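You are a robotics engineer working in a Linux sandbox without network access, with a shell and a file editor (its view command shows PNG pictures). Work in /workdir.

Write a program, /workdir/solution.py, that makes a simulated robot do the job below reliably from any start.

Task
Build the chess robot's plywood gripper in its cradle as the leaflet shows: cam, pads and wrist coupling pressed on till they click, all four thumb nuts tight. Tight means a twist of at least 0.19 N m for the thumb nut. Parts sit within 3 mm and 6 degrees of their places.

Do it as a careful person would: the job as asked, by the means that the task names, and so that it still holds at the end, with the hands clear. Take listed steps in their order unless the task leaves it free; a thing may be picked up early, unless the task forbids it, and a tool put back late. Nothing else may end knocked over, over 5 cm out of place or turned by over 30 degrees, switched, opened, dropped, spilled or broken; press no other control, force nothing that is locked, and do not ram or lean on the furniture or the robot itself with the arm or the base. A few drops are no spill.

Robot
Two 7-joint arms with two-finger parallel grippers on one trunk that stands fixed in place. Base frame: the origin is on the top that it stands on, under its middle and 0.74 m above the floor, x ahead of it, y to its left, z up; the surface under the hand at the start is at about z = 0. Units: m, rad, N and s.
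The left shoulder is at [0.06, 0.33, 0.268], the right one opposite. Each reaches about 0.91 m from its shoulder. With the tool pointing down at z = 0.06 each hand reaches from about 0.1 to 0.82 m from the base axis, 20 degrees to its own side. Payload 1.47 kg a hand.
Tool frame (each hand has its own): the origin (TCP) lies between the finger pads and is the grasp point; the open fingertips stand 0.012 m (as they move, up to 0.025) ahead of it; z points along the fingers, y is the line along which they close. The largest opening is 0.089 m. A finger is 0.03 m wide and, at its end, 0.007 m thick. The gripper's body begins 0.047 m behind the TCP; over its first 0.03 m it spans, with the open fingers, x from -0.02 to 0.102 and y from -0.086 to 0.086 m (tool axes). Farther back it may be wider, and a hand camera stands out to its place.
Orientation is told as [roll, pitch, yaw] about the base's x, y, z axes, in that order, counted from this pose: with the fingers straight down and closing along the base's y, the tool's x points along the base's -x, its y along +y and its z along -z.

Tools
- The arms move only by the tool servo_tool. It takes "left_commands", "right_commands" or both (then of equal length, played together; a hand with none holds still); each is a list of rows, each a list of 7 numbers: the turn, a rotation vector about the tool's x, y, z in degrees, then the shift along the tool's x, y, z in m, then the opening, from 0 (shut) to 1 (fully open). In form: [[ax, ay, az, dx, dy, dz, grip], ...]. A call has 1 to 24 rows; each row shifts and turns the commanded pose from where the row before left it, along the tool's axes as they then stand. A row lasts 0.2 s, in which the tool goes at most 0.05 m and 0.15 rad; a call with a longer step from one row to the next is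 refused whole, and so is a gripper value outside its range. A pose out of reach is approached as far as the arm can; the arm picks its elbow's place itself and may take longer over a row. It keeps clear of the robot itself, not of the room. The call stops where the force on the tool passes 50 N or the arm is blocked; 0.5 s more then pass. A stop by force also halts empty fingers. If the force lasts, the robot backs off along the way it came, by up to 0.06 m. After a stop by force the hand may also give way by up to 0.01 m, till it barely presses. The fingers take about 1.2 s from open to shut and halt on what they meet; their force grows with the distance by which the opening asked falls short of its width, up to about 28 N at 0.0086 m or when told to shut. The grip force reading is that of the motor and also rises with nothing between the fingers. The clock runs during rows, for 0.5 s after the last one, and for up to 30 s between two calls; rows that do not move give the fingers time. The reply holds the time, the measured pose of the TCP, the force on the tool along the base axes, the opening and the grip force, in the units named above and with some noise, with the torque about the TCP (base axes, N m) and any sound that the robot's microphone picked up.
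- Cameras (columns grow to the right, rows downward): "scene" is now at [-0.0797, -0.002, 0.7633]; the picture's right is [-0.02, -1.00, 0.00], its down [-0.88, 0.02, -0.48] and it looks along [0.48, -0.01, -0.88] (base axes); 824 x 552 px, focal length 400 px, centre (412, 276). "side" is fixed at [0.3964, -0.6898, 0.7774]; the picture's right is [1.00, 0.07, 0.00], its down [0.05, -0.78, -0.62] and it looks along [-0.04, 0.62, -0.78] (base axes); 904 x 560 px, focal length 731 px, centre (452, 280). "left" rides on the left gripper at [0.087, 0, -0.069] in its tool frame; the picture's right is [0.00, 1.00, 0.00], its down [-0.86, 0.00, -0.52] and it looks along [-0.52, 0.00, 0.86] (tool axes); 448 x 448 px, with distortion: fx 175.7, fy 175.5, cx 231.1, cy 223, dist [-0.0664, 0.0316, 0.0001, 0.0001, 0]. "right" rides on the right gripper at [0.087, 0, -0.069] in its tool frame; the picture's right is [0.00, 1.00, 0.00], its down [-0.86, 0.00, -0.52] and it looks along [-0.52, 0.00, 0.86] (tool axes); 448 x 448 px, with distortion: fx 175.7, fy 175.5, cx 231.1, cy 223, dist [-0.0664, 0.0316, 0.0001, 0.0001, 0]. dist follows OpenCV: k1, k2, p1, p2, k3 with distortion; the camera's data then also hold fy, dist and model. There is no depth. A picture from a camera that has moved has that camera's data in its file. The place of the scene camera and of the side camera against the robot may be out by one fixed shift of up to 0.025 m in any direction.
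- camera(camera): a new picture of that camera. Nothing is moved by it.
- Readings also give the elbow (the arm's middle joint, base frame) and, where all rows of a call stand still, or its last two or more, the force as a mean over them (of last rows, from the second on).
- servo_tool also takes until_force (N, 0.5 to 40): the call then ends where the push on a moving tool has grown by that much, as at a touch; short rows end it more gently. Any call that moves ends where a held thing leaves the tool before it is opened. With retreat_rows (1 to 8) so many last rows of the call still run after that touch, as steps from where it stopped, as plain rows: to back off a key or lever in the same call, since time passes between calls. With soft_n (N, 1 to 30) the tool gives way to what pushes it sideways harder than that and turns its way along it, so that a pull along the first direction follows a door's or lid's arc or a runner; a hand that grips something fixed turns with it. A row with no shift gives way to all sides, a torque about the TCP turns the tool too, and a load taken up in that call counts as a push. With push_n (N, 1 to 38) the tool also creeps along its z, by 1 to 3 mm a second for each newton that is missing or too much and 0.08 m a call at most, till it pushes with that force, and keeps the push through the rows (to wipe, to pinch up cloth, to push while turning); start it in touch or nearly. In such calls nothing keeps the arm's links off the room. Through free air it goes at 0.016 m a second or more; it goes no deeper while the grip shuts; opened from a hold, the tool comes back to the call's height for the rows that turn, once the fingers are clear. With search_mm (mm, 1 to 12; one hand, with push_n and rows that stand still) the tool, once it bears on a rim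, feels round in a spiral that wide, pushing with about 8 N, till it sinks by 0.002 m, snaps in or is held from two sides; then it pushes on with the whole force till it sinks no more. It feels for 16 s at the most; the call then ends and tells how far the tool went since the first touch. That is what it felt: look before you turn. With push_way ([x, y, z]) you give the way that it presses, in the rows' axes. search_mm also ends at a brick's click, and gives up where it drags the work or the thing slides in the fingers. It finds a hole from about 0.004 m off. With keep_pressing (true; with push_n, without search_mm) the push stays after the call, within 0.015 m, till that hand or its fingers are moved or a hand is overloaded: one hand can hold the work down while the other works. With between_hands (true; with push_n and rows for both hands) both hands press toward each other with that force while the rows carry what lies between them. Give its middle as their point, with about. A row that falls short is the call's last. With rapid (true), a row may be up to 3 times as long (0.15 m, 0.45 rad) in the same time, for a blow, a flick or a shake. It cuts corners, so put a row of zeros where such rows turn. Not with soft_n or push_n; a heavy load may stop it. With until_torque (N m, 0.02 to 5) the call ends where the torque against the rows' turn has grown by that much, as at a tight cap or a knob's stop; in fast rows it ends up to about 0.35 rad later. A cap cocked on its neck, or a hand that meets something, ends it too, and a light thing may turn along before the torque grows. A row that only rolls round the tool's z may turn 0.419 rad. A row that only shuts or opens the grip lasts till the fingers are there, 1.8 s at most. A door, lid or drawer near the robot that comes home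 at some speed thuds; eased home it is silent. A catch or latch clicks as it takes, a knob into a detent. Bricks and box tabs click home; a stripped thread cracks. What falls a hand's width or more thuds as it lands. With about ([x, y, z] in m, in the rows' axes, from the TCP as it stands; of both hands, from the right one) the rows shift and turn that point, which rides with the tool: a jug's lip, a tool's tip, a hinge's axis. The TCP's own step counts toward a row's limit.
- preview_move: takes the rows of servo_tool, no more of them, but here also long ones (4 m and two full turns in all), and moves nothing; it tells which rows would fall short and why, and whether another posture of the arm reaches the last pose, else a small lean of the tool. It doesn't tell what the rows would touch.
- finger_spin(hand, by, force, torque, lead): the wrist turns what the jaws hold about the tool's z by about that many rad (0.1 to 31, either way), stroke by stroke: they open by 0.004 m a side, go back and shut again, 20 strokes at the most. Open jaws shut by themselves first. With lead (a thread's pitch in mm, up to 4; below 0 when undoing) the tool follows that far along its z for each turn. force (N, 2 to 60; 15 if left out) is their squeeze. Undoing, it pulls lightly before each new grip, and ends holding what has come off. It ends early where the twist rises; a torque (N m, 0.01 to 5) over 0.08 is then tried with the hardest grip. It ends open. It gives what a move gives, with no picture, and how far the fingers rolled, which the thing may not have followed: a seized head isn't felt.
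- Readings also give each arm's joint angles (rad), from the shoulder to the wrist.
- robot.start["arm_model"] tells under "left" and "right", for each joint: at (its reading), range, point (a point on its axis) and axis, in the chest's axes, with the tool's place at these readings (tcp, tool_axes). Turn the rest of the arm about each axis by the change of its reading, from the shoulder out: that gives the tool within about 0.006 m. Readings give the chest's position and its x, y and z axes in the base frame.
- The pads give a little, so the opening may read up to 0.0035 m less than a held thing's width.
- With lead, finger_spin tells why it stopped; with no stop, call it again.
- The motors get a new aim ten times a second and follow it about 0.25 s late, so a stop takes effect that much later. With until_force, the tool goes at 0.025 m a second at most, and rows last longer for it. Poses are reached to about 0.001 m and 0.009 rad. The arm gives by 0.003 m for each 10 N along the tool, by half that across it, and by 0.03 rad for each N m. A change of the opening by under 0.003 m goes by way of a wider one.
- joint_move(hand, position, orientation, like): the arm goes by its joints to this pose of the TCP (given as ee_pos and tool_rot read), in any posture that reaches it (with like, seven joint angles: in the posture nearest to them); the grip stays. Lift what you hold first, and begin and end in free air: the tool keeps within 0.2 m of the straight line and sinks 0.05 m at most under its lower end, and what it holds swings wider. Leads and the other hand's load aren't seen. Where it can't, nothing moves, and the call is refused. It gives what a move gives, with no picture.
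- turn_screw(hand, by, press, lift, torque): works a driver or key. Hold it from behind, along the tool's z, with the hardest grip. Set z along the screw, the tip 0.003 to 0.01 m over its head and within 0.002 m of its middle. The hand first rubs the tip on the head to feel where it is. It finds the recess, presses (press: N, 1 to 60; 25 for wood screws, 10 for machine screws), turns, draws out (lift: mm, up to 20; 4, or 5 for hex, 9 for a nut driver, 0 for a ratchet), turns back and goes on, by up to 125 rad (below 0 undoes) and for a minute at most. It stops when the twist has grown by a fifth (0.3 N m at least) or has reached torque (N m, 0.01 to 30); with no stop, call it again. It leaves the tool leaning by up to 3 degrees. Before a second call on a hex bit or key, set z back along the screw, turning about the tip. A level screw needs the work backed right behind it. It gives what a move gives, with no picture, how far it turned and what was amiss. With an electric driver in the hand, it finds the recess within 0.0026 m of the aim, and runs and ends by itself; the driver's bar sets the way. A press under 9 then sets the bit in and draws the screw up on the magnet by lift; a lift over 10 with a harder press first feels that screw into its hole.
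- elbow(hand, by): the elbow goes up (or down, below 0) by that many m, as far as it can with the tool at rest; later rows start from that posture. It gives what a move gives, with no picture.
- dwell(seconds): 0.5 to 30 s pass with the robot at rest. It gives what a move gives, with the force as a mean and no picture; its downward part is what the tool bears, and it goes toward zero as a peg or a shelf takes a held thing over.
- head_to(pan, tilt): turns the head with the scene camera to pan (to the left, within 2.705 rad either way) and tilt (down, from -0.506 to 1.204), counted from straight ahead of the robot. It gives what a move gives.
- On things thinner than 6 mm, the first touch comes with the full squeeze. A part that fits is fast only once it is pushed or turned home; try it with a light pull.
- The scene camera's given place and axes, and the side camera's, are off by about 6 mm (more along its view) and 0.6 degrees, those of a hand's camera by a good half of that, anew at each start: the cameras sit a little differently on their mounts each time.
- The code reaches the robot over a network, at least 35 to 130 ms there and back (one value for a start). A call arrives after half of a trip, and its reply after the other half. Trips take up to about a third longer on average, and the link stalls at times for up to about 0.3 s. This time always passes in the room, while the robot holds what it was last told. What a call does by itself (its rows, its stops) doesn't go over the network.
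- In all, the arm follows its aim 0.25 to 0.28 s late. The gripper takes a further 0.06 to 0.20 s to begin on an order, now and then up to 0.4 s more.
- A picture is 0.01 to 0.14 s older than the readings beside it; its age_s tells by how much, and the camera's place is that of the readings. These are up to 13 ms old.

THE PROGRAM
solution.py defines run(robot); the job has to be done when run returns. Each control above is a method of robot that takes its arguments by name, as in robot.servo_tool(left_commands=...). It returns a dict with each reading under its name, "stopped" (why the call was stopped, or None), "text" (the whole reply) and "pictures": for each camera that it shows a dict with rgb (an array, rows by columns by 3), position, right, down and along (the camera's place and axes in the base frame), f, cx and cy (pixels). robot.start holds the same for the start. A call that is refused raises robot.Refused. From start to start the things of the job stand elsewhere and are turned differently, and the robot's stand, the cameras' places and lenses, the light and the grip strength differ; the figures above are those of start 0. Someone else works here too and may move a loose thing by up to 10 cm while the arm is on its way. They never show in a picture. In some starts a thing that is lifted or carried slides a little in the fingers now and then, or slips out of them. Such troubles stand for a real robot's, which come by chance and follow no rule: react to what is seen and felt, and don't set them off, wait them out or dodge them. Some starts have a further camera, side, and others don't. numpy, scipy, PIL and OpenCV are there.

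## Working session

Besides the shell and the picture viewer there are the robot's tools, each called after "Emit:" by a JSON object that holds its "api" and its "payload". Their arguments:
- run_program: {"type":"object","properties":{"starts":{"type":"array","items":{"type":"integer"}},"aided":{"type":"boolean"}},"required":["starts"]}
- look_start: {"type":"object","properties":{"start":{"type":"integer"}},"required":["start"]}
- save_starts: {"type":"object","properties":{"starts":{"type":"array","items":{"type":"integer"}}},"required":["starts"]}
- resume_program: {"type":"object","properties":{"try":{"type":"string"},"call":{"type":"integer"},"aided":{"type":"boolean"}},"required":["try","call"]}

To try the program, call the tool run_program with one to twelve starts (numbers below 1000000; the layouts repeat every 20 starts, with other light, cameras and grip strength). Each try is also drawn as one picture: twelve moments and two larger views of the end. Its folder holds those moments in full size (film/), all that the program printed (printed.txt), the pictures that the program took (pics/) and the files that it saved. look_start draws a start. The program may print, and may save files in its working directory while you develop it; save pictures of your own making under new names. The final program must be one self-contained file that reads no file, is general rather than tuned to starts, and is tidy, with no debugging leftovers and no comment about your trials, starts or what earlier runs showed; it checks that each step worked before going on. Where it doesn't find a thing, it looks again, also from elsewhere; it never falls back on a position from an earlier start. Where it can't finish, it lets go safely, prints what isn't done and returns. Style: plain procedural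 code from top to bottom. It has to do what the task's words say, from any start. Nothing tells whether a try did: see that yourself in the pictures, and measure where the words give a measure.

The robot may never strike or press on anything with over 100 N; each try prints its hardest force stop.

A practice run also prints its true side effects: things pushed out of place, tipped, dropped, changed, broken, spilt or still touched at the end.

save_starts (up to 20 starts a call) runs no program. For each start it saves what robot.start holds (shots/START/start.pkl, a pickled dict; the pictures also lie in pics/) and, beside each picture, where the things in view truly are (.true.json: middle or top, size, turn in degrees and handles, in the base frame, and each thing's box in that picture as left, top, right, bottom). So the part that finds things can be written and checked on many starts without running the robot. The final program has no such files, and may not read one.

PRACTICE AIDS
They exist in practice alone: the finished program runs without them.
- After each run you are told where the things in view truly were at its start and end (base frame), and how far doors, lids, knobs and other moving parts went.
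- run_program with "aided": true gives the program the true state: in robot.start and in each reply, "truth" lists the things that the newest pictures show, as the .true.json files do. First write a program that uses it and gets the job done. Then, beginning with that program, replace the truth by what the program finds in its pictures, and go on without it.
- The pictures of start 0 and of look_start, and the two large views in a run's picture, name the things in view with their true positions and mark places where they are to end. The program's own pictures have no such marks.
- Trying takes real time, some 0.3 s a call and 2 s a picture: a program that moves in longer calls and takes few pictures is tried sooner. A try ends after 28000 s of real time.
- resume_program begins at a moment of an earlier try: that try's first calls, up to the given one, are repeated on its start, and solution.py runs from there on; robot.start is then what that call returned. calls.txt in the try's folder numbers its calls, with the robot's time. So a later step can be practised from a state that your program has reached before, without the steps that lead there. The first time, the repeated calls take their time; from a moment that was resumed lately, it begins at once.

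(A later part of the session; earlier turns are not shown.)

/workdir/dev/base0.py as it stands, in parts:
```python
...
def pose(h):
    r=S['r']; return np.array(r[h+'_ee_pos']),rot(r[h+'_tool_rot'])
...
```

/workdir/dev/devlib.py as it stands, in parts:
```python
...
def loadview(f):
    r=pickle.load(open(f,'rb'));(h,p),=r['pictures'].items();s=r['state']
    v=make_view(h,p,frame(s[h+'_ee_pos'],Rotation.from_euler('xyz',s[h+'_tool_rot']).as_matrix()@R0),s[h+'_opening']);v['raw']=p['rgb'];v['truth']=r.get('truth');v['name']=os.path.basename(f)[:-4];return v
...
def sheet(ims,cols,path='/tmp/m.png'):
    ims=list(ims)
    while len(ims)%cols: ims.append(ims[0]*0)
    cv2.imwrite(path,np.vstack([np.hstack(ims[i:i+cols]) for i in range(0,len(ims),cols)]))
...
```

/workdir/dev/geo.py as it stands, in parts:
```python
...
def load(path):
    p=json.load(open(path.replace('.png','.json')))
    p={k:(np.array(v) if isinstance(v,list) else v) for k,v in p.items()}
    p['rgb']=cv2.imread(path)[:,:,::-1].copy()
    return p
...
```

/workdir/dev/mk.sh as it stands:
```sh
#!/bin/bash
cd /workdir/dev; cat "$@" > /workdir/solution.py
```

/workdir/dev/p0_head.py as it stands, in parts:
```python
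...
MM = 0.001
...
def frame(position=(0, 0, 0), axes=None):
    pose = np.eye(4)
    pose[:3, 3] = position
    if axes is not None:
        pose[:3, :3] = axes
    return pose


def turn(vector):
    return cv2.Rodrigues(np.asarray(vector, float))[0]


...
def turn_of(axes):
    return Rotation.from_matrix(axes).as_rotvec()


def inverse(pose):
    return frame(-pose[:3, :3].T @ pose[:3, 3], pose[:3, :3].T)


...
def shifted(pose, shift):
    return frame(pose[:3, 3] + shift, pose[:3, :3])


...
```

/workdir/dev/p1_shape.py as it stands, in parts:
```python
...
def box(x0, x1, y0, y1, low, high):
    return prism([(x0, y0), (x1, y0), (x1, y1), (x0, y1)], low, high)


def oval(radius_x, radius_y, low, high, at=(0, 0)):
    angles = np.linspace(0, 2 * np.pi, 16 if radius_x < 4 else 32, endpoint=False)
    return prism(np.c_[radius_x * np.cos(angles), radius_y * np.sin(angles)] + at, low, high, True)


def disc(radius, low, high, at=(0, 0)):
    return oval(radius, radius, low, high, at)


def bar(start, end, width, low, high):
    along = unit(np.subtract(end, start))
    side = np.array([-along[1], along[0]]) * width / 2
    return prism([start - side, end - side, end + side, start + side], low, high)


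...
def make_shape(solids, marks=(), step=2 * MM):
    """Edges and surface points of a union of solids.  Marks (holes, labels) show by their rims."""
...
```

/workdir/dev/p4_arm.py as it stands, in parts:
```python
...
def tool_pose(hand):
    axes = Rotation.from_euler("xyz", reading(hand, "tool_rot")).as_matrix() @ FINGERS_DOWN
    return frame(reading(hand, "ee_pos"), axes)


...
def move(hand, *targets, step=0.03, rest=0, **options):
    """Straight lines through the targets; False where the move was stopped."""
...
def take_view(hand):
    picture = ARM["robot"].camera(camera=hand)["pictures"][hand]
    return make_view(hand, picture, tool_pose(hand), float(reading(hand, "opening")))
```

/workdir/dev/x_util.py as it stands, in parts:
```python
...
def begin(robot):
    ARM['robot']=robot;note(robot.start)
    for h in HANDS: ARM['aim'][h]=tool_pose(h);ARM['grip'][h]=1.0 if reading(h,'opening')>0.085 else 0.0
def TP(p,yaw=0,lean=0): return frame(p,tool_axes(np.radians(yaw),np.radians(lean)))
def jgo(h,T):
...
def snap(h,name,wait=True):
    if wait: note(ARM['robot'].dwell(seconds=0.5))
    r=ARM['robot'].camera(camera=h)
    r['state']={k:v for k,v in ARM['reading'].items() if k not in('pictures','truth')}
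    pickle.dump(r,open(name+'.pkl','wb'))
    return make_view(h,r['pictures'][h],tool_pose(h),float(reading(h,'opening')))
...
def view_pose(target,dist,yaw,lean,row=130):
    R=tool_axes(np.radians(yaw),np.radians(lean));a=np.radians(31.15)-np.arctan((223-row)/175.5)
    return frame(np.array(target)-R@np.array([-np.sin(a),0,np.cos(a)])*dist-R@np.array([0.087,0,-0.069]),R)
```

View /tmp/m.png

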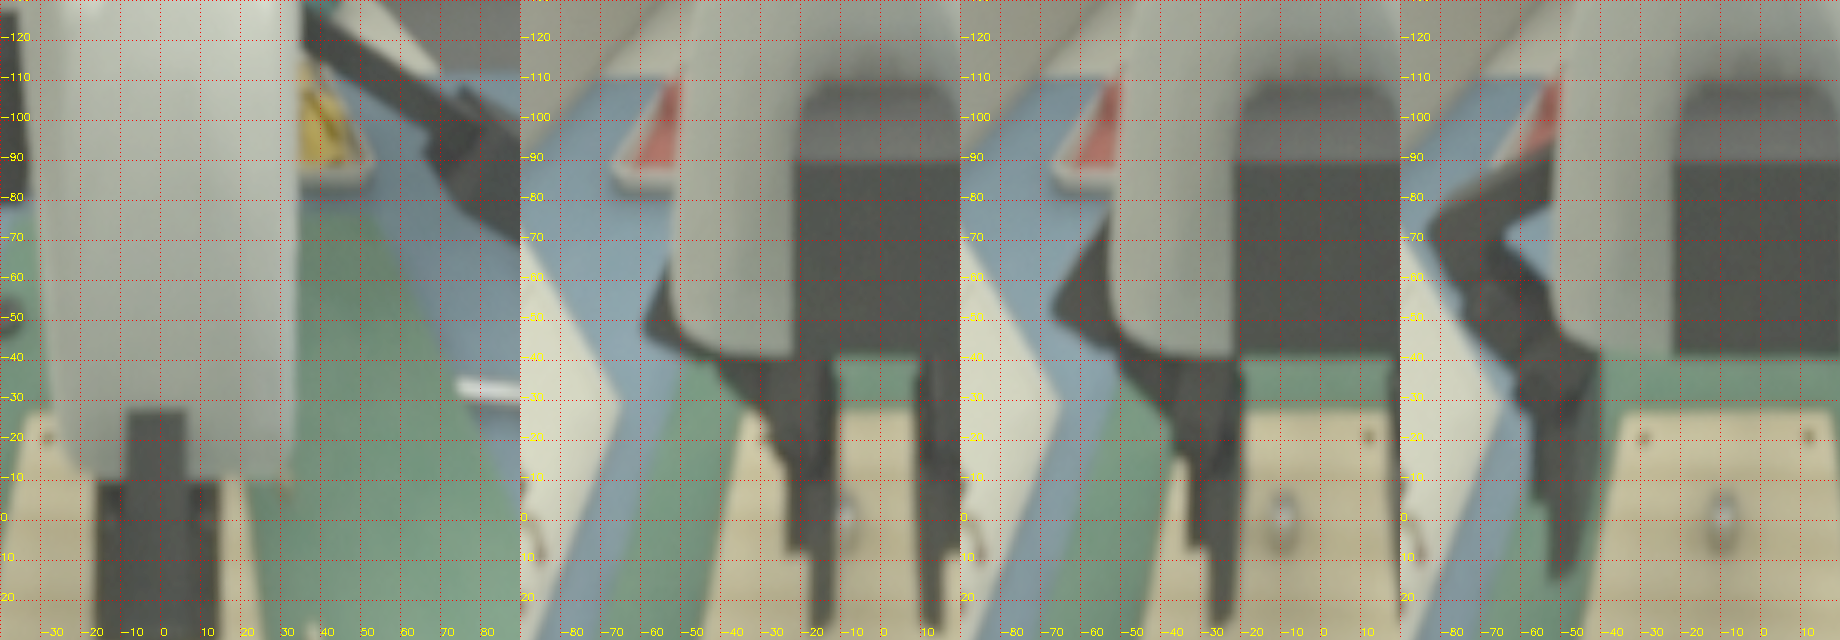

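```bash
cd /workdir/dev
cat > p3_kit.py <<'EOF'
# ---------------------------------------------------------------- the kit, in mm

MAT_TOP = 14 * MM
STUDS = [(45, 45), (45, -45), (-45, 45), (-45, -45)]
PIVOTS = [(-20, 24), (-20, -24)]
SHAFT = (20, 0)
FINGER_TIP = (-98, 0)


def base_shape():
    solids = [box(-58, 58, -58, 58, 0, 8), box(-56, -47, -36, 36, 8, 34), box(-56, -47, -11, 11, 34, 43),
              box(4, 9.3, -16, 16, 8, 14), box(50.7, 56, -16, 16, 8, 14), box(-125, -109, -55, 55, 0, 34)]
    solids += [disc(3, 8, 77, at) for at in STUDS] + [disc(3, 8, 55, at) for at in PIVOTS]
    for side in (1, -1):
        solids += [box(9.3, 50.7, 10.7 * side, 16 * side, 8, 14), box(58.6 * side, 70.6 * side, -35, 35, 0, 6),
                   box(-35, 35, 58.6 * side, 70.6 * side, 0, 6)]
    return make_shape(solids, step=4 * MM)


def finger_shape(side):
    spine = [(48, 0), (-44, 0), (-72, 13 * side), FINGER_TIP]
    solids = [disc(17, 0, 12), disc(3, 12, 22, FINGER_TIP)] + [disc(7, 0, 12, at) for at in spine]
    solids += [bar(start, end, 14.1, 0, 12) for start, end in zip(spine, spine[1:])]
    return make_shape(solids, [disc(6.1, 0, 12)], step=3 * MM)


def ring_shape(radius, height, bore):
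    return make_shape([disc(radius, 0, height)], [disc(bore, 0, height)])


BASE = base_shape()
SHAPES = {
    "servo": make_shape([box(-20, 20, -10, 10, 0, 24), disc(7, 24, 26, (-10, 0)), disc(2.7, 26, 33, (-10, 0))],
                        [box(1, 18, -7.5, 7.5, 23.8, 24)]),
    "cam": make_shape([oval(22, 14, 0, 12)], [disc(3, 0, 12)]),
    "bush": make_shape([disc(10, 0, 26), disc(5.7, 26, 38)], [disc(3.3, 0, 38)]),
    "left finger": finger_shape(1),
    "right finger": finger_shape(-1),
    "collar": ring_shape(10, 9, 3.5),
    "pad": ring_shape(9, 14, 3.1),
    "spacer": ring_shape(7, 49, 3.4),
    "cover": make_shape([box(-58, 58, -58, 58, 0, 6), disc(7, 6, 22)], [disc(3.6, 0, 6, at) for at in STUDS], 3 * MM),
    "nut": ring_shape(13, 13, 3.2),
    "coupling": ring_shape(18, 18, 7),
}


def tip_reach(opening):
    """How far the fingertips stand ahead of the tool's point."""
    return np.interp(opening, [0, 0.02, 0.04, 0.06, 0.075, 0.089], [24.6, 25, 24.2, 21.5, 17.8, 12.4]) * MM


def gripper_solids(opening):
    half, tip = opening / 2 / MM, tip_reach(opening) / MM
    solids = [box(-22, 34, -52, 52, -62, -46), box(-36, 36, -53, 53, -200, -62)]
    for side in (1, -1):
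        for width, thick, low, high in ((15, 7, 0, 17), (16, 13, 17, 42), (16, 21, 42, 50), (16, 29, 50, 58),
                                        (16, 38, 58, 66), (12, min(50, 88 - half), 66, 105)):
            solids.append(box(-width, width, half * side, (half + thick) * side, tip - high, tip - low))
    return solids


def gripper_blockers(tool, opening):
    """The gripper as its camera sees it, a little enlarged."""
    half, tip = opening / 2 / MM, tip_reach(opening) / MM
    solids = [box(-40, 40, -70, 70, -200, -42)]
    for side in (1, -1):
        for thick, low, high in ((8.5, -1, 15), (15, 15, 38), (26, 38, 50), (45, 50, 105)):
            solids.append(box(-17, 17, (half - 0.7) * side, (half + thick) * side, tip - high, tip - low))
    return [(solids, tool)]


EOF
cat > e5.py <<'EOF'
def run(robot):
    begin(robot)
    for h,o in (('right','left'),('left','right')):
        s=1 if h=='left' else -1
        jgo(o,TP([0.40,-s*0.33,0.28],-s*90))
        k=0
        for x,y in ((0.43,0.38),(0.29,0.38),(0.27,0.22),(0.43,0.22),(0.43,0.06),(0.26,0.06)):
            if jgo(h,TP([x,s*y,0.17],s*90,12)): time.sleep(0.4);snap(h,'%s_s%d'%(h,k),False)
            k+=1
        for yaw,lean,row in ((90,-35,150),(10,-10,120),(180,5,110),(270,-25,170)):
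            T=view_pose([0.41,-0.02,0.04],0.22,s*yaw,lean,row)
            if jgo(h,T): time.sleep(0.4);snap(h,'%s_c%d'%(h,k),False)
            k+=1
EOF
./mk.sh p0*.py p1*.py p2*.py p3*.py p4*.py x_util.py e5.py; sed -i '/^def gripper_blockers/d' devlib.py; cat > t8.py <<'EOF'
from devlib import *
for f in sorted(glob.glob('../runs/003_start0/cr*.pkl'))[::2]+sorted(glob.glob('../runs/004_start0/L*.pkl'))[::4]:
    v=loadview(f);L=inverse(v['tool'])@v['told'];print(v['hand'],L[:3,3]*1000,L[:3,2])
exec(open('x_util.py').read())
for yaw,lean,row in ((90,-35,150),(10,-10,120),(180,5,110),(270,-25,170)): print(view_pose([0.41,-0.02,0.04],0.22,-yaw,lean,row)[:3,3])
EOF
python3 t8.py
```

```text
right [ 86.2254  -0.1784 -68.9452] [-0.5165 -0.      0.8563]
right [ 86.4409   0.2    -68.5704] [-0.5168 -0.0023  0.8561]
right [ 86.6053   0.6075 -68.6647] [-0.5162 -0.0011  0.8565]
right [ 86.85     0.3495 -68.7931] [-0.5173 -0.0004  0.8558]
right [ 86.8236  -0.0002 -69.248 ] [-0.516  -0.0016  0.8566]
right [ 86.5376  -0.5765 -68.6291] [-0.517  -0.0004  0.856 ]
right [ 87.0666  -0.6118 -68.9687] [-0.5177 -0.0026  0.8555]
left [ 86.3316  -1.0092 -69.3617] [-0.5173 -0.0018  0.8558]
left [ 87.3838  -0.4345 -69.7469] [-0.5177 -0.0031  0.8556]
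left [ 85.7784  -0.5725 -69.2866] [-0.5169 -0.0014  0.8561]
left [ 85.6847  -0.1776 -69.0528] [-0.5169 -0.0013  0.856 ]
left [ 85.8919  -0.2726 -69.465 ] [-0.5163 -0.0022  0.8564]
left [ 86.3487  -0.8963 -69.4377] [-0.517  -0.0027  0.856 ]
[0.41   0.0208 0.1928]
[ 0.4658 -0.0298  0.2033]
[ 0.304  -0.02    0.1822]
[ 0.41   -0.0515  0.1844]
```

Emit:
{"api": "run_program", "payload": {"starts": [1,2], "aided": true}}

```text
start 1: the program ran to its end; ended at 53 s after 41 calls; force stops 0; side effects: none; picture: runs/007_start1/film.png
truly, at the start (base frame, m): servo motor middle [0.182, 0.216, 0.01], turned -108.0 degrees; pivot bush middle [0.513, 0.171, 0.033], turned 39.0 degrees; plywood finger middle [0.386, 0.172, 0.026], turned -90.0 degrees; collar middle [0.485, 0.38, 0.005], turned 78.0 degrees; pivot bush middle [0.36, 0.262, 0.033], turned 145.0 degrees; plywood finger middle [0.233, 0.055, 0.026], turned 88.0 degrees; collar middle [0.479, 0.115, 0.019], turned -44.0 degrees; spacer middle [0.169, -0.234, 0.025], turned 66.0 degrees; spacer middle [0.5, -0.011, 0.039], turned -166.0 degrees; spacer middle [0.248, -0.049, 0.039], turned -85.0 degrees; spacer middle [0.255, -0.09, 0.039], turned -38.0 degrees; cover plate middle [0.451, -0.344, 0.026], turned 165.0 degrees; oval cam middle [0.545, 0.264, 0.006], turned 28.0 degrees; grip pad middle [0.441, 0.312, 0.021], turned -143.0 degrees; grip pad middle [0.343, 0.396, 0.007], turned -162.0 degrees; thumb nut middle [0.51, 0.066, 0.021], turned -109.0 degrees
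truly, at the end (base frame, m): servo motor middle [0.182, 0.216, 0.01], turned -108.0 degrees; pivot bush middle [0.513, 0.171, 0.033], turned 39.0 degrees; plywood finger middle [0.386, 0.172, 0.026], turned -90.0 degrees; collar middle [0.485, 0.38, 0.005], turned 78.0 degrees; pivot bush middle [0.36, 0.262, 0.033], turned 145.0 degrees; plywood finger middle [0.233, 0.055, 0.026], turned 88.0 degrees; collar middle [0.479, 0.115, 0.019], turned -44.0 degrees; spacer middle [0.169, -0.234, 0.025], turned 66.0 degrees; spacer middle [0.5, -0.011, 0.039], turned -166.0 degrees; spacer middle [0.248, -0.049, 0.039], turned -85.0 degrees; spacer middle [0.255, -0.09, 0.039], turned -38.0 degrees; cover plate middle [0.451, -0.344, 0.026], turned 165.0 degrees; oval cam middle [0.545, 0.264, 0.006], turned 28.0 degrees; grip pad middle [0.441, 0.312, 0.021], turned -143.0 degrees; grip pad middle [0.343, 0.396, 0.007], turned -162.0 degrees; thumb nut middle [0.51, 0.066, 0.021], turned -109.0 degrees
refused it found no way there; nothing moved [ 0.41   -0.0608  0.1928]

start 2: the program ran to its end; ended at 60 s after 41 calls; force stops 0; side effects: none; picture: runs/007_start2/film.png
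truly, at the start (base frame, m): servo motor middle [0.485, 0.387, 0.017], turned -55.0 degrees; pivot bush middle [0.501, 0.291, 0.033], turned 51.0 degrees; plywood finger middle [0.21, 0.164, 0.024], turned -92.0 degrees; collar middle [0.182, -0.009, 0.005], turned -41.0 degrees; pivot bush middle [0.31, 0.369, 0.019], turned 152.0 degrees; plywood finger middle [0.386, 0.1, 0.026], turned -90.0 degrees; collar middle [0.207, 0.068, 0.009], turned -91.0 degrees; spacer middle [0.292, -0.371, 0.039], turned -54.0 degrees; spacer middle [0.268, 0.085, 0.039], turned -36.0 degrees; spacer middle [0.343, -0.427, 0.024], turned -7.0 degrees; spacer middle [0.183, -0.252, 0.025], turned -145.0 degrees; cover plate middle [0.439, -0.199, 0.026], turned -90.0 degrees; oval cam middle [0.21, 0.325, 0.013], turned -3.0 degrees; grip pad middle [0.191, 0.256, 0.007], turned -34.0 degrees; grip pad middle [0.232, -0.053, 0.021], turned 110.0 degrees; thumb nut middle [0.187, -0.362, 0.007], turned -155.0 degrees
truly, at the end (base frame, m): servo motor middle [0.485, 0.387, 0.017], turned -55.0 degrees; pivot bush middle [0.501, 0.291, 0.033], turned 51.0 degrees; plywood finger middle [0.21, 0.164, 0.024], turned -92.0 degrees; collar middle [0.182, -0.009, 0.005], turned -41.0 degrees; pivot bush middle [0.31, 0.369, 0.019], turned 152.0 degrees; plywood finger middle [0.386, 0.1, 0.026], turned -90.0 degrees; collar middle [0.207, 0.068, 0.009], turned -91.0 degrees; spacer middle [0.292, -0.371, 0.039], turned -54.0 degrees; spacer middle [0.268, 0.085, 0.039], turned -36.0 degrees; spacer middle [0.343, -0.427, 0.024], turned -7.0 degrees; spacer middle [0.183, -0.252, 0.025], turned -145.0 degrees; cover plate middle [0.439, -0.199, 0.026], turned -90.0 degrees;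 oval cam middle [0.21, 0.325, 0.013], turned -3.0 degrees; grip pad middle [0.191, 0.256, 0.007], turned -34.0 degrees; grip pad middle [0.232, -0.053, 0.021], turned 110.0 degrees; thumb nut middle [0.187, -0.362, 0.007], turned -155.0 degrees
refused it found no way there; nothing moved [ 0.41   -0.0608  0.1928]
```

```bash
cd /workdir; ls runs; cat runs/*_start[12]/printed.txt
```

```text
002_start0
003_start0
004_start0
005_start0
006_start0
007_start1
007_start2
refused it found no way there; nothing moved [ 0.41   -0.0608  0.1928]
refused it found no way there; nothing moved [ 0.41   -0.0608  0.1928]
```

```bash
cd /workdir/dev; sed -i "s/jgo(o,TP(\[0.40,-s\*0.33,0.28\],-s\*90))/jgo(o,TP([0.40,0.38,0.28],90) if o=='left' else TP([0.36,-0.52,0.28],-90))/" e5.py; cat > e6.py <<'EOF'
def run(robot):
    begin(robot);rng=np.random.default_rng(0)
    T=TP([0.42,-0.05,0.16],-90);jgo('right',T);E=[]
    for i in range(24):
        d=rng.normal(size=3)*[0.0003,0.001,0.003][i%3]
        if i>=16: d=np.array([0,0,-0.01 if i%4<2 else 0.01])
        T=shifted(T,d);move('right',T,rest=2);a=tool_pose('right');v=take_view('right');b=v['told']@frame([0.087,0,-0.069],turn([0,-0.5435,0])@np.array([[0,-1,0],[1,0,0],[0,0,1.]]))@np.eye(4)
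        b=v['told']@inverse(frame([0.0866,0,-0.0688],np.array([[0,-0.8558,-0.5173],[1,0,0],[0,-0.5173,0.8558]])))
        E.append(np.r_[a[:3,3]-T[:3,3],b[:3,3]-T[:3,3],turn_of(b[:3,:3]@T[:3,:3].T)]*1e3)
        if i%2: print((d*1e3).round(1),E[-1].round(1))
    print(np.std(E,0))
EOF
./mk.sh p0*.py p1*.py p2*.py p3*.py p4*.py x_util.py e6.py
```

```text
(no output)
```

Emit:
{"api": "run_program", "payload": {"starts": [0], "aided": true}}

```text
start 0: the program ran to its end; ended at 32 s after 49 calls; force stops 0; side effects: none; picture: runs/008_start0/film.png
truly, at the start (base frame, m): servo motor middle [0.177, 0.181, 0.017], turned -5.0 degrees; pivot bush middle [0.325, 0.248, 0.033], turned 126.0 degrees; plywood finger middle [0.289, 0.14, 0.026], turned 160.0 degrees; collar middle [0.253, -0.046, 0.019], turned -85.0 degrees; pivot bush middle [0.455, 0.165, 0.033], turned -146.0 degrees; plywood finger middle [0.243, 0.318, 0.026], turned -174.0 degrees; collar middle [0.379, 0.325, 0.019], turned 1.0 degrees; spacer middle [0.516, -0.103, 0.039], turned 42.0 degrees; spacer middle [0.196, -0.26, 0.006], turned -96.0 degrees; spacer middle [0.334, -0.295, 0.039], turned 91.0 degrees; spacer middle [0.204, -0.084, 0.025], turned -119.0 degrees; cover plate middle [0.416, -0.181, 0.026], turned -179.0 degrees; oval cam middle [0.39, 0.254, 0.02], turned -80.0 degrees; grip pad middle [0.448, 0.072, 0.021], turned -114.0 degrees; grip pad middle [0.321, -0.117, 0.021], turned 136.0 degrees; thumb nut middle [0.474, -0.379, 0.021], turned -131.0 degrees
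truly, at the end (base frame, m): servo motor middle [0.177, 0.181, 0.017], turned -5.0 degrees; pivot bush middle [0.325, 0.248, 0.033], turned 126.0 degrees; plywood finger middle [0.289, 0.14, 0.026], turned 160.0 degrees; collar middle [0.253, -0.046, 0.019], turned -85.0 degrees; pivot bush middle [0.455, 0.165, 0.033], turned -146.0 degrees; plywood finger middle [0.243, 0.318, 0.026], turned -174.0 degrees; collar middle [0.379, 0.325, 0.019], turned 1.0 degrees; spacer middle [0.516, -0.103, 0.039], turned 42.0 degrees; spacer middle [0.196, -0.26, 0.006], turned -96.0 degrees; spacer middle [0.334, -0.295, 0.039], turned 91.0 degrees; spacer middle [0.204, -0.084, 0.025], turned -119.0 degrees; cover plate middle [0.416, -0.181, 0.026], turned -179.0 degrees; oval cam middle [0.39, 0.254, 0.02], turned -80.0 degrees; grip pad middle [0.448, 0.072, 0.021], turned -114.0 degrees; grip pad middle [0.321, -0.117, 0.021], turned 136.0 degrees; thumb nut middle [0.474, -0.379, 0.021], turned -131.0 degrees
[ 0.1 -0.5  0.4] [ 0.2  0.5  0.3  0.5  0.8  0.3  2.9 -0.3 -0.5]
[-0.4 -0.2  0. ] [ 0.1  0.4  0.6  0.3  0.5  0.3  2.7 -0.6 -0.5]
[-2.2 -1.6 -0.9] [ 0.1  0.4 -0.1  0.5  0.5  0.   2.5 -0.6 -0.7]
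[ 1.4 -0.7  0.4] [-0.  -0.4  0.8  0.  -0.3  0.7  2.6 -0.6 -0.7]
[-0.3 -0.1  0.1] [-0.3 -0.3 -0.6 -0.1 -0.  -0.7  2.6 -0.2 -0.2]
[1.6 0.6 1.1] [-0.2  0.6 -0.7  0.1  0.8 -0.7  2.4 -0.2 -0.7]
[ 1.5 -1.3  1.5] [ 0.5  1.1  0.7  0.9  1.3  0.4  2.7 -0.2 -0.8]
[-0.1  0.4  0.6] [-0.5  0.3  0.1 -0.1  0.2  0.   2.7 -0.2 -0.8]
[  0.   0. -10.] [-0.8 -0.2  0.5 -0.5 -0.1  0.4  2.4 -0.3 -0.9]
[ 0.  0. 10.] [-0.8 -0.2  0.8 -0.4 -0.1  0.6  2.6 -0.6 -0.7]
[  0.   0. -10.] [-0.4  0.3  0.4 -0.2 -0.1  0.2  2.5 -0.5 -0.7]
[ 0.  0. 10.] [ 0.5 -0.   0.5  1.1  0.1  0.5  2.4 -0.6 -0.6]
[0.4457 0.4217 0.4476 0.5075 0.4276 0.4425 0.1418 0.1732 0.161 ]
```

```bash
cd /workdir/dev
./mk.sh p0*.py p1*.py p2*.py p3*.py p4*.py x_util.py e5.py
```

```text
(no output)
```

Emit:
{"api": "run_program", "payload": {"starts": [3,4,5,6,7,8,9,10,13], "aided": true}}

```text
start 3: the program ran to its end; ended at 61 s after 42 calls; force stops 0; side effects: none; picture: runs/009_start3/film.png
truly, at the start (base frame, m): servo motor middle [0.243, 0.297, 0.031], turned -54.0 degrees; pivot bush middle [0.232, 0.224, 0.033], turned -107.0 degrees; plywood finger middle [0.168, 0.112, 0.012], turned -172.0 degrees; collar middle [0.53, 0.197, 0.009], turned 64.0 degrees; pivot bush middle [0.494, 0.339, 0.033], turned 146.0 degrees; plywood finger middle [0.396, 0.144, 0.026], turned -78.0 degrees; collar middle [0.275, 0.185, 0.019], turned 46.0 degrees; spacer middle [0.412, -0.368, 0.039], turned -7.0 degrees; spacer middle [0.365, -0.396, 0.039], turned -120.0 degrees; spacer middle [0.197, -0.406, 0.006], turned 93.0 degrees; spacer middle [0.266, -0.014, 0.039], turned -39.0 degrees; cover plate middle [0.404, -0.194, 0.026], turned 69.0 degrees; oval cam middle [0.292, 0.383, 0.006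], turned 123.0 degrees; grip pad middle [0.395, 0.208, 0.021], turned -117.0 degrees; grip pad middle [0.258, -0.207, 0.021], turned -45.0 degrees; thumb nut middle [0.386, -0.307, 0.021], turned -35.0 degrees
truly, at the end (base frame, m): servo motor middle [0.243, 0.297, 0.031], turned -54.0 degrees; pivot bush middle [0.232, 0.224, 0.033], turned -107.0 degrees; plywood finger middle [0.168, 0.112, 0.012], turned -172.0 degrees; collar middle [0.53, 0.197, 0.009], turned 64.0 degrees; pivot bush middle [0.494, 0.339, 0.033], turned 146.0 degrees; plywood finger middle [0.396, 0.144, 0.026], turned -78.0 degrees; collar middle [0.275, 0.185, 0.019], turned 46.0 degrees; spacer middle [0.412, -0.368, 0.039], turned -7.0 degrees; spacer middle [0.365, -0.396, 0.039], turned -120.0 degrees; spacer middle [0.197, -0.406, 0.006], turned 93.0 degrees; spacer middle [0.266, -0.014, 0.039], turned -39.0 degrees; cover plate middle [0.404, -0.194, 0.026], turned 69.0 degrees; oval cam middle [0.292, 0.383, 0.006], turned 123.0 degrees; grip pad middle [0.395, 0.208, 0.021], turned -117.0 degrees; grip pad middle [0.258, -0.207, 0.021], turned -45.0 degrees; thumb nut middle [0.386, -0.307, 0.021], turned -35.0 degrees

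start 4: the program ran to its end; ended at 64 s after 42 calls; force stops 0; side effects: none; picture: runs/009_start4/film.png
truly, at the start (base frame, m): servo motor middle [0.553, 0.302, 0.017], turned -79.0 degrees; pivot bush middle [0.433, 0.281, 0.033], turned -54.0 degrees; plywood finger middle [0.21, 0.263, 0.019], turned -172.0 degrees; collar middle [0.226, 0.108, 0.019], turned 146.0 degrees; pivot bush middle [0.549, 0.357, 0.019], turned 108.0 degrees; plywood finger middle [0.431, 0.178, 0.026], turned -60.0 degrees; collar middle [0.249, 0.012, 0.019], turned 8.0 degrees; spacer middle [0.294, -0.153, 0.039], turned 144.0 degrees; spacer middle [0.257, -0.076, 0.039], turned 13.0 degrees; spacer middle [0.167, -0.317, 0.025], turned 114.0 degrees; spacer middle [0.324, -0.383, 0.039], turned 104.0 degrees; cover plate middle [0.439, -0.199, 0.026], turned -90.0 degrees; oval cam middle [0.353, 0.281, 0.02], turned -22.0 degrees; grip pad middle [0.173, 0.069, 0.007], turned -101.0 degrees; grip pad middle [0.465, -0.111, 0.021], turned -118.0 degrees; thumb nut middle [0.187, -0.247, 0.007], turned -29.0 degrees
truly, at the end (base frame, m): servo motor middle [0.553, 0.302, 0.017], turned -79.0 degrees; pivot bush middle [0.433, 0.281, 0.033], turned -54.0 degrees; plywood finger middle [0.21, 0.263, 0.019], turned -172.0 degrees; collar middle [0.226, 0.108, 0.019], turned 146.0 degrees; pivot bush middle [0.549, 0.357, 0.019], turned 108.0 degrees; plywood finger middle [0.431, 0.178, 0.026], turned -60.0 degrees; collar middle [0.249, 0.012, 0.019], turned 8.0 degrees; spacer middle [0.294, -0.153, 0.039], turned 144.0 degrees; spacer middle [0.257, -0.076, 0.039], turned 13.0 degrees; spacer middle [0.167, -0.317, 0.025], turned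 114.0 degrees; spacer middle [0.324, -0.383, 0.039], turned 104.0 degrees; cover plate middle [0.439, -0.199, 0.026], turned -90.0 degrees; oval cam middle [0.353, 0.281, 0.02], turned -22.0 degrees; grip pad middle [0.173, 0.069, 0.007], turned -101.0 degrees; grip pad middle [0.465, -0.111, 0.021], turned -118.0 degrees; thumb nut middle [0.187, -0.247, 0.007], turned -29.0 degrees

start 5: the program ran to its end; ended at 63 s after 42 calls; force stops 0; side effects: none; picture: runs/009_start5/film.png
truly, at the start (base frame, m): servo motor middle [0.202, 0.129, 0.024], turned 71.0 degrees; pivot bush middle [0.301, 0.307, 0.033], turned -147.0 degrees; plywood finger middle [0.367, 0.137, 0.026], turned 159.0 degrees; collar middle [0.466, 0.157, 0.019], turned -112.0 degrees; pivot bush middle [0.421, 0.272, 0.033], turned 66.0 degrees; plywood finger middle [0.201, -0.13, 0.012], turned 2.0 degrees; collar middle [0.209, -0.001, 0.009], turned -74.0 degrees; spacer middle [0.516, 0.038, 0.039], turned -34.0 degrees; spacer middle [0.509, -0.325, 0.039], turned 124.0 degrees; spacer middle [0.508, -0.383, 0.039], turned 69.0 degrees; spacer middle [0.196, -0.305, 0.006], turned 88.0 degrees; cover plate middle [0.411, -0.191, 0.026], turned 97.0 degrees; oval cam middle [0.481, 0.253, 0.02], turned -62.0 degrees; grip pad middle [0.233, 0.069, 0.021], turned -85.0 degrees; grip pad middle [0.239, 0.259, 0.021], turned 132.0 degrees; thumb nut middle [0.388, -0.297, 0.021], turned 113.0 degrees
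truly, at the end (base frame, m): servo motor middle [0.202, 0.129, 0.024], turned 71.0 degrees; pivot bush middle [0.301, 0.307, 0.033], turned -147.0 degrees; plywood finger middle [0.367, 0.137, 0.026], turned 159.0 degrees; collar middle [0.466, 0.157, 0.019], turned -112.0 degrees; pivot bush middle [0.421, 0.272, 0.033], turned 66.0 degrees; plywood finger middle [0.201, -0.13, 0.012], turned 2.0 degrees; collar middle [0.209, -0.001, 0.009], turned -74.0 degrees; spacer middle [0.516, 0.038, 0.039], turned -34.0 degrees; spacer middle [0.509, -0.325, 0.039], turned 124.0 degrees; spacer middle [0.508, -0.383, 0.039], turned 69.0 degrees; spacer middle [0.196, -0.305, 0.006], turned 88.0 degrees; cover plate middle [0.411, -0.191, 0.026], turned 97.0 degrees; oval cam middle [0.481, 0.253, 0.02], turned -62.0 degrees; grip pad middle [0.233, 0.069, 0.021], turned -85.0 degrees; grip pad middle [0.239, 0.259, 0.021], turned 132.0 degrees; thumb nut middle [0.388, -0.297, 0.021], turned 113.0 degrees

start 6: the program ran to its end; ended at 59 s after 42 calls; force stops 0; side effects: none; picture: runs/009_start6/film.png
truly, at the start (base frame, m): servo motor middle [0.484, 0.34, 0.017], turned -170.0 degrees; pivot bush middle [0.253, 0.13, 0.033], turned -136.0 degrees; plywood finger middle [0.264, 0.19, 0.026], turned -98.0 degrees; collar middle [0.54, 0.311, 0.005], turned -174.0 degrees; pivot bush middle [0.277, 0.275, 0.033], turned 66.0 degrees; plywood finger middle [0.555, 0.224, 0.021], turned 120.0 degrees; collar middle [0.237, 0.257, 0.019], turned 46.0 degrees; spacer middle [0.545, -0.379, 0.025], turned 76.0 degrees; spacer middle [0.314, -0.193, 0.039], turned 103.0 degrees; spacer middle [0.186, -0.013, 0.025], turned 127.0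 degrees; spacer middle [0.275, -0.16, 0.039], turned 166.0 degrees; cover plate middle [0.439, -0.249, 0.026], turned -90.0 degrees; oval cam middle [0.385, 0.206, 0.02], turned -132.0 degrees; grip pad middle [0.171, -0.07, 0.007], turned 104.0 degrees; grip pad middle [0.284, -0.023, 0.021], turned 66.0 degrees; thumb nut middle [0.498, -0.363, 0.021], turned -138.0 degrees
truly, at the end (base frame, m): servo motor middle [0.484, 0.34, 0.017], turned -170.0 degrees; pivot bush middle [0.253, 0.13, 0.033], turned -136.0 degrees; plywood finger middle [0.264, 0.19, 0.026], turned -98.0 degrees; collar middle [0.54, 0.311, 0.005], turned -174.0 degrees; pivot bush middle [0.277, 0.275, 0.033], turned 66.0 degrees; plywood finger middle [0.555, 0.224, 0.021], turned 120.0 degrees; collar middle [0.237, 0.257, 0.019], turned 46.0 degrees; spacer middle [0.545, -0.379, 0.025], turned 76.0 degrees; spacer middle [0.314, -0.193, 0.039], turned 103.0 degrees; spacer middle [0.186, -0.013, 0.025], turned 127.0 degrees; spacer middle [0.275, -0.16, 0.039], turned 166.0 degrees; cover plate middle [0.439, -0.249, 0.026], turned -90.0 degrees; oval cam middle [0.385, 0.206, 0.02], turned -132.0 degrees; grip pad middle [0.171, -0.07, 0.007], turned 104.0 degrees; grip pad middle [0.284, -0.023, 0.021], turned 66.0 degrees; thumb nut middle [0.498, -0.363, 0.021], turned -138.0 degrees

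start 7: the program ran to its end; ended at 58 s after 42 calls; force stops 0; side effects: none; picture: runs/009_start7/film.png
truly, at the start (base frame, m): servo motor middle [0.542, 0.232, 0.017], turned 19.0 degrees; pivot bush middle [0.291, 0.349, 0.033], turned -74.0 degrees; plywood finger middle [0.407, 0.183, 0.026], turned -101.0 degrees; collar middle [0.469, 0.324, 0.019], turned -109.0 degrees; pivot bush middle [0.446, 0.254, 0.033], turned -69.0 degrees; plywood finger middle [0.386, 0.1, 0.026], turned -90.0 degrees; collar middle [0.472, 0.398, 0.005], turned 39.0 degrees; spacer middle [0.376, -0.419, 0.025], turned 28.0 degrees; spacer middle [0.187, -0.126, 0.025], turned -99.0 degrees; spacer middle [0.171, -0.233, 0.025], turned 36.0 degrees; spacer middle [0.282, -0.043, 0.039], turned -166.0 degrees; cover plate middle [0.445, -0.224, 0.026], turned -170.0 degrees; oval cam middle [0.222, 0.295, 0.02], turned 125.0 degrees; grip pad middle [0.19, 0.231, 0.007], turned 113.0 degrees; grip pad middle [0.34, -0.095, 0.021], turned -93.0 degrees; thumb nut middle [0.333, -0.175, 0.021], turned 71.0 degrees
truly, at the end (base frame, m): servo motor middle [0.542, 0.232, 0.017], turned 19.0 degrees; pivot bush middle [0.291, 0.349, 0.033], turned -74.0 degrees; plywood finger middle [0.407, 0.183, 0.026], turned -101.0 degrees; collar middle [0.469, 0.324, 0.019], turned -109.0 degrees; pivot bush middle [0.446, 0.254, 0.033], turned -69.0 degrees; plywood finger middle [0.386, 0.1, 0.026], turned -90.0 degrees; collar middle [0.472, 0.398, 0.005], turned 39.0 degrees; spacer middle [0.376, -0.419, 0.025], turned 28.0 degrees; spacer middle [0.187, -0.126, 0.025], turned -99.0 degrees; spacer middle [0.171, -0.233, 0.025], turned 36.0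 degrees; spacer middle [0.282, -0.043, 0.039], turned -166.0 degrees; cover plate middle [0.445, -0.224, 0.026], turned -170.0 degrees; oval cam middle [0.222, 0.295, 0.02], turned 125.0 degrees; grip pad middle [0.19, 0.231, 0.007], turned 113.0 degrees; grip pad middle [0.34, -0.095, 0.021], turned -93.0 degrees; thumb nut middle [0.333, -0.175, 0.021], turned 71.0 degrees

start 8: the program ran to its end; ended at 62 s after 42 calls; force stops 0; side effects: none; picture: runs/009_start8/film.png
truly, at the start (base frame, m): servo motor middle [0.505, 0.397, 0.017], turned -57.0 degrees; pivot bush middle [0.359, 0.407, 0.019], turned 155.0 degrees; plywood finger middle [0.263, 0.207, 0.026], turned -61.0 degrees; collar middle [0.46, 0.119, 0.019], turned -18.0 degrees; pivot bush middle [0.422, 0.345, 0.033], turned 42.0 degrees; plywood finger middle [0.165, -0.1, 0.012], turned -5.0 degrees; collar middle [0.235, 0.327, 0.019], turned 134.0 degrees; spacer middle [0.233, -0.041, 0.039], turned -25.0 degrees; spacer middle [0.397, -0.359, 0.039], turned -150.0 degrees; spacer middle [0.26, -0.35, 0.039], turned 82.0 degrees; spacer middle [0.312, -0.106, 0.039], turned -103.0 degrees; cover plate middle [0.439, -0.199, 0.026], turned -90.0 degrees; oval cam middle [0.343, 0.09, 0.02], turned 153.0 degrees; grip pad middle [0.517, 0.264, 0.021], turned -137.0 degrees; grip pad middle [0.21, 0.097, 0.008], turned -70.0 degrees; thumb nut middle [0.315, -0.157, 0.021], turned 59.0 degrees
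truly, at the end (base frame, m): servo motor middle [0.505, 0.397, 0.017], turned -57.0 degrees; pivot bush middle [0.359, 0.407, 0.019], turned 155.0 degrees; plywood finger middle [0.263, 0.207, 0.026], turned -61.0 degrees; collar middle [0.46, 0.119, 0.019], turned -18.0 degrees; pivot bush middle [0.422, 0.345, 0.033], turned 42.0 degrees; plywood finger middle [0.165, -0.1, 0.012], turned -5.0 degrees; collar middle [0.235, 0.327, 0.019], turned 134.0 degrees; spacer middle [0.233, -0.041, 0.039], turned -25.0 degrees; spacer middle [0.397, -0.359, 0.039], turned -150.0 degrees; spacer middle [0.26, -0.35, 0.039], turned 82.0 degrees; spacer middle [0.312, -0.106, 0.039], turned -103.0 degrees; cover plate middle [0.439, -0.199, 0.026], turned -90.0 degrees; oval cam middle [0.343, 0.09, 0.02], turned 153.0 degrees; grip pad middle [0.517, 0.264, 0.021], turned -137.0 degrees; grip pad middle [0.21, 0.097, 0.008], turned -70.0 degrees; thumb nut middle [0.315, -0.157, 0.021], turned 59.0 degrees

start 9: the program ran to its end; ended at 62 s after 42 calls; force stops 0; side effects: none; picture: runs/009_start9/film.png
truly, at the start (base frame, m): servo motor middle [0.252, 0.246, 0.031], turned 160.0 degrees; pivot bush middle [0.383, 0.248, 0.033], turned 28.0 degrees; plywood finger middle [0.386, 0.172, 0.026], turned -90.0 degrees; collar middle [0.333, 0.258, 0.019], turned 158.0 degrees; pivot bush middle [0.42, 0.382, 0.019], turned 12.0 degrees; plywood finger middle [0.386, 0.1, 0.026], turned -90.0 degrees; collar middle [0.266, 0.389, 0.005], turned -57.0 degrees; spacer middle [0.33, -0.302, 0.039], turned -70.0 degrees; spacer middle [0.242, -0.4, 0.039], turned -88.0 degrees; spacer middle [0.504, -0.106, 0.039], turned 114.0 degrees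; spacer middle [0.27, -0.403, 0.02], turned 4.0 degrees; cover plate middle [0.445, -0.221, 0.026], turned 81.0 degrees; oval cam middle [0.216, 0.297, 0.018], turned -103.0 degrees; grip pad middle [0.498, 0.272, 0.021], turned -84.0 degrees; grip pad middle [0.359, 0.337, 0.021], turned -157.0 degrees; thumb nut middle [0.273, -0.239, 0.021], turned -23.0 degrees
truly, at the end (base frame, m): servo motor middle [0.252, 0.246, 0.031], turned 160.0 degrees; pivot bush middle [0.383, 0.248, 0.033], turned 28.0 degrees; plywood finger middle [0.386, 0.172, 0.026], turned -90.0 degrees; collar middle [0.333, 0.258, 0.019], turned 158.0 degrees; plywood finger middle [0.386, 0.1, 0.026], turned -90.0 degrees; collar middle [0.266, 0.389, 0.005], turned -57.0 degrees; spacer middle [0.33, -0.302, 0.039], turned -70.0 degrees; spacer middle [0.242, -0.4, 0.039], turned -88.0 degrees; spacer middle [0.504, -0.106, 0.039], turned 114.0 degrees; spacer middle [0.27, -0.403, 0.02], turned 4.0 degrees; cover plate middle [0.445, -0.221, 0.026], turned 81.0 degrees; oval cam middle [0.216, 0.297, 0.018], turned -103.0 degrees; grip pad middle [0.359, 0.337, 0.021], turned -157.0 degrees; thumb nut middle [0.273, -0.239, 0.021], turned -23.0 degrees; thumb nut middle [0.254, 0.009, 0.021], turned -120.0 degrees; thumb nut middle [0.377, -0.393, 0.021], turned -87.0 degrees

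start 10: the program ran to its end; ended at 62 s after 42 calls; force stops 0; side effects: none; picture: runs/009_start10/film.png
truly, at the start (base frame, m): servo motor middle [0.172, 0.007, 0.017], turned -178.0 degrees; pivot bush middle [0.315, 0.119, 0.033], turned 96.0 degrees; plywood finger middle [0.239, 0.292, 0.026], turned -51.0 degrees; collar middle [0.34, 0.288, 0.019], turned -19.0 degrees; pivot bush middle [0.191, 0.145, 0.009], turned -94.0 degrees; plywood finger middle [0.253, -0.01, 0.026], turned 160.0 degrees; collar middle [0.445, 0.39, 0.005], turned 20.0 degrees; spacer middle [0.29, -0.234, 0.039], turned -31.0 degrees; spacer middle [0.209, -0.255, 0.025], turned -179.0 degrees; spacer middle [0.398, -0.102, 0.039], turned 91.0 degrees; spacer middle [0.196, -0.208, 0.006], turned 97.0 degrees; cover plate middle [0.432, -0.205, 0.026], turned -166.0 degrees; oval cam middle [0.357, 0.408, 0.006], turned -53.0 degrees; grip pad middle [0.21, 0.115, 0.007], turned -35.0 degrees; grip pad middle [0.5, 0.339, 0.021], turned 158.0 degrees; thumb nut middle [0.203, -0.167, 0.007], turned -153.0 degrees
truly, at the end (base frame, m): servo motor middle [0.172, 0.007, 0.017], turned -178.0 degrees; pivot bush middle [0.315, 0.119, 0.033], turned 96.0 degrees; plywood finger middle [0.239, 0.292, 0.026], turned -51.0 degrees; collar middle [0.34, 0.288, 0.019], turned -19.0 degrees; pivot bush middle [0.191, 0.145, 0.009], turned -94.0 degrees; plywood finger middle [0.253, -0.01, 0.026], turned 160.0 degrees; collar middle [0.445, 0.39, 0.005], turned 20.0 degrees; spacer middle [0.29, -0.234, 0.039], turned -31.0 degrees; spacer middle [0.209, -0.255, 0.025], turned -179.0 degrees; spacer middle [0.398, -0.102, 0.039], turned 91.0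 degrees; spacer middle [0.196, -0.208, 0.006], turned 97.0 degrees; cover plate middle [0.432, -0.205, 0.026], turned -166.0 degrees; oval cam middle [0.357, 0.408, 0.006], turned -53.0 degrees; grip pad middle [0.21, 0.115, 0.007], turned -35.0 degrees; grip pad middle [0.5, 0.339, 0.021], turned 158.0 degrees; thumb nut middle [0.203, -0.167, 0.007], turned -153.0 degrees

start 13: the program ran to its end; ended at 59 s after 42 calls; force stops 0; side effects: none; picture: runs/009_start13/film.png
truly, at the start (base frame, m): servo motor middle [0.495, 0.339, 0.031], turned 34.0 degrees; pivot bush middle [0.3, 0.306, 0.033], turned -61.0 degrees; plywood finger middle [0.203, -0.001, 0.018], turned -172.0 degrees; collar middle [0.501, 0.153, 0.019], turned 101.0 degrees; pivot bush middle [0.305, 0.163, 0.033], turned -175.0 degrees; plywood finger middle [0.404, 0.126, 0.026], turned 149.0 degrees; collar middle [0.272, 0.393, 0.005], turned -118.0 degrees; spacer middle [0.212, -0.169, 0.025], turned 171.0 degrees; spacer middle [0.206, -0.333, 0.025], turned -135.0 degrees; spacer middle [0.355, -0.205, 0.039], turned -164.0 degrees; spacer middle [0.548, -0.3, 0.025], turned 52.0 degrees; cover plate middle [0.439, -0.199, 0.026], turned -90.0 degrees; oval cam middle [0.242, 0.214, 0.02], turned 73.0 degrees; grip pad middle [0.309, -0.104, 0.021], turned -41.0 degrees; grip pad middle [0.447, 0.355, 0.021], turned -5.0 degrees; thumb nut middle [0.17, -0.258, 0.007], turned 142.0 degrees
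truly, at the end (base frame, m): servo motor middle [0.495, 0.339, 0.031], turned 34.0 degrees; pivot bush middle [0.3, 0.306, 0.033], turned -61.0 degrees; plywood finger middle [0.203, -0.001, 0.018], turned -172.0 degrees; collar middle [0.501, 0.153, 0.019], turned 101.0 degrees; pivot bush middle [0.305, 0.163, 0.033], turned -175.0 degrees; plywood finger middle [0.404, 0.126, 0.026], turned 149.0 degrees; collar middle [0.272, 0.393, 0.005], turned -118.0 degrees; spacer middle [0.212, -0.169, 0.025], turned 171.0 degrees; spacer middle [0.206, -0.333, 0.025], turned -135.0 degrees; spacer middle [0.355, -0.205, 0.039], turned -164.0 degrees; spacer middle [0.548, -0.3, 0.025], turned 52.0 degrees; cover plate middle [0.439, -0.199, 0.026], turned -90.0 degrees; oval cam middle [0.242, 0.214, 0.02], turned 73.0 degrees; grip pad middle [0.309, -0.104, 0.021], turned -41.0 degrees; grip pad middle [0.447, 0.355, 0.021], turned -5.0 degrees; thumb nut middle [0.17, -0.258, 0.007], turned 142.0 degrees
```

```bash
cd /workdir; ls -la --time-style=full-iso runs/009*/right_s0.pkl runs/009*/left_c9.pkl | awk '{print $7,$9}'
```

```text
14:26:43.539798980 runs/009_start10/left_c9.pkl
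14:25:27.461413681 runs/009_start10/right_s0.pkl
14:26:25.879916718 runs/009_start13/left_c9.pkl
14:25:02.333413681 runs/009_start13/right_s0.pkl
14:26:45.388810855 runs/009_start3/left_c9.pkl
14:25:29.646093122 runs/009_start3/right_s0.pkl
14:26:23.661413681 runs/009_start4/left_c9.pkl
14:24:59.829413681 runs/009_start4/right_s0.pkl
14:26:48.087887976 runs/009_start5/left_c9.pkl
14:25:32.573413681 runs/009_start5/right_s0.pkl
14:26:41.923053764 runs/009_start6/left_c9.pkl
14:25:27.297413681 runs/009_start6/right_s0.pkl
14:27:03.971438393 runs/009_start7/left_c9.pkl
14:25:53.649413681 runs/009_start7/right_s0.pkl
14:26:25.857964402 runs/009_start8/left_c9.pkl
14:25:00.997413681 runs/009_start8/right_s0.pkl
14:26:24.204489102 runs/009_start9/left_c9.pkl
14:25:03.393413681 runs/009_start9/right_s0.pkl
```

```bash
cd /workdir/dev
cat >> devlib.py <<'EOF'
import json
def survey_dir(s): return sorted(glob.glob(f'/workdir/runs/00[79]_start{s}'))[-1]
def survey_views(s): return [loadview(f) for f in sorted(glob.glob(survey_dir(s)+'/*.pkl'))]
def truth_of(s):
    th={}
    for c in ['scene','side','left','right']:
        for t in json.load(open(f'/workdir/shots/{s}/pics/000_{c}.true.json'))['things']: th[(t['name'],tuple(t['centre']))]=t
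    return list(th.values())
EOF
cat > t9.py <<'EOF'
from devlib import *
ims=[]
for s,n in ((2,'right_s1'),(4,'left_s2'),(5,'right_s2'),(6,'left_s0'),(9,'right_s1'),(10,'left_s2')):
    v=loadview(survey_dir(s)+'/'+n+'.pkl');ims.append(cv2.resize(v['raw'][:330,:,::-1],None,fx=1.3,fy=1.3,interpolation=cv2.INTER_CUBIC))
sheet(ims,3)
print(loadview(survey_dir(2)+'/right_s1.pkl')['truth'])
EOF
python3 t9.py | cut -c1-400
```

```text
[{'name': 'servo motor', 'centre': [0.485, 0.387, 0.017], 'size': [0.02, 0.04, 0.034], 'yaw': -55.0, 'tilt': 0, 'foot_top_z': [0.0, 0.034]}, {'name': 'pivot bush', 'centre': [0.501, 0.291, 0.033], 'size': [0.02, 0.02, 0.039], 'yaw': 51.0, 'tilt': 0, 'foot_top_z': [0.014, 0.053]}, {'name': 'plywood finger', 'centre': [0.21, 0.164, 0.024], 'size': [0.037, 0.16, 0.023], 'yaw': -92.0, 'tilt': 9, 'foot
```

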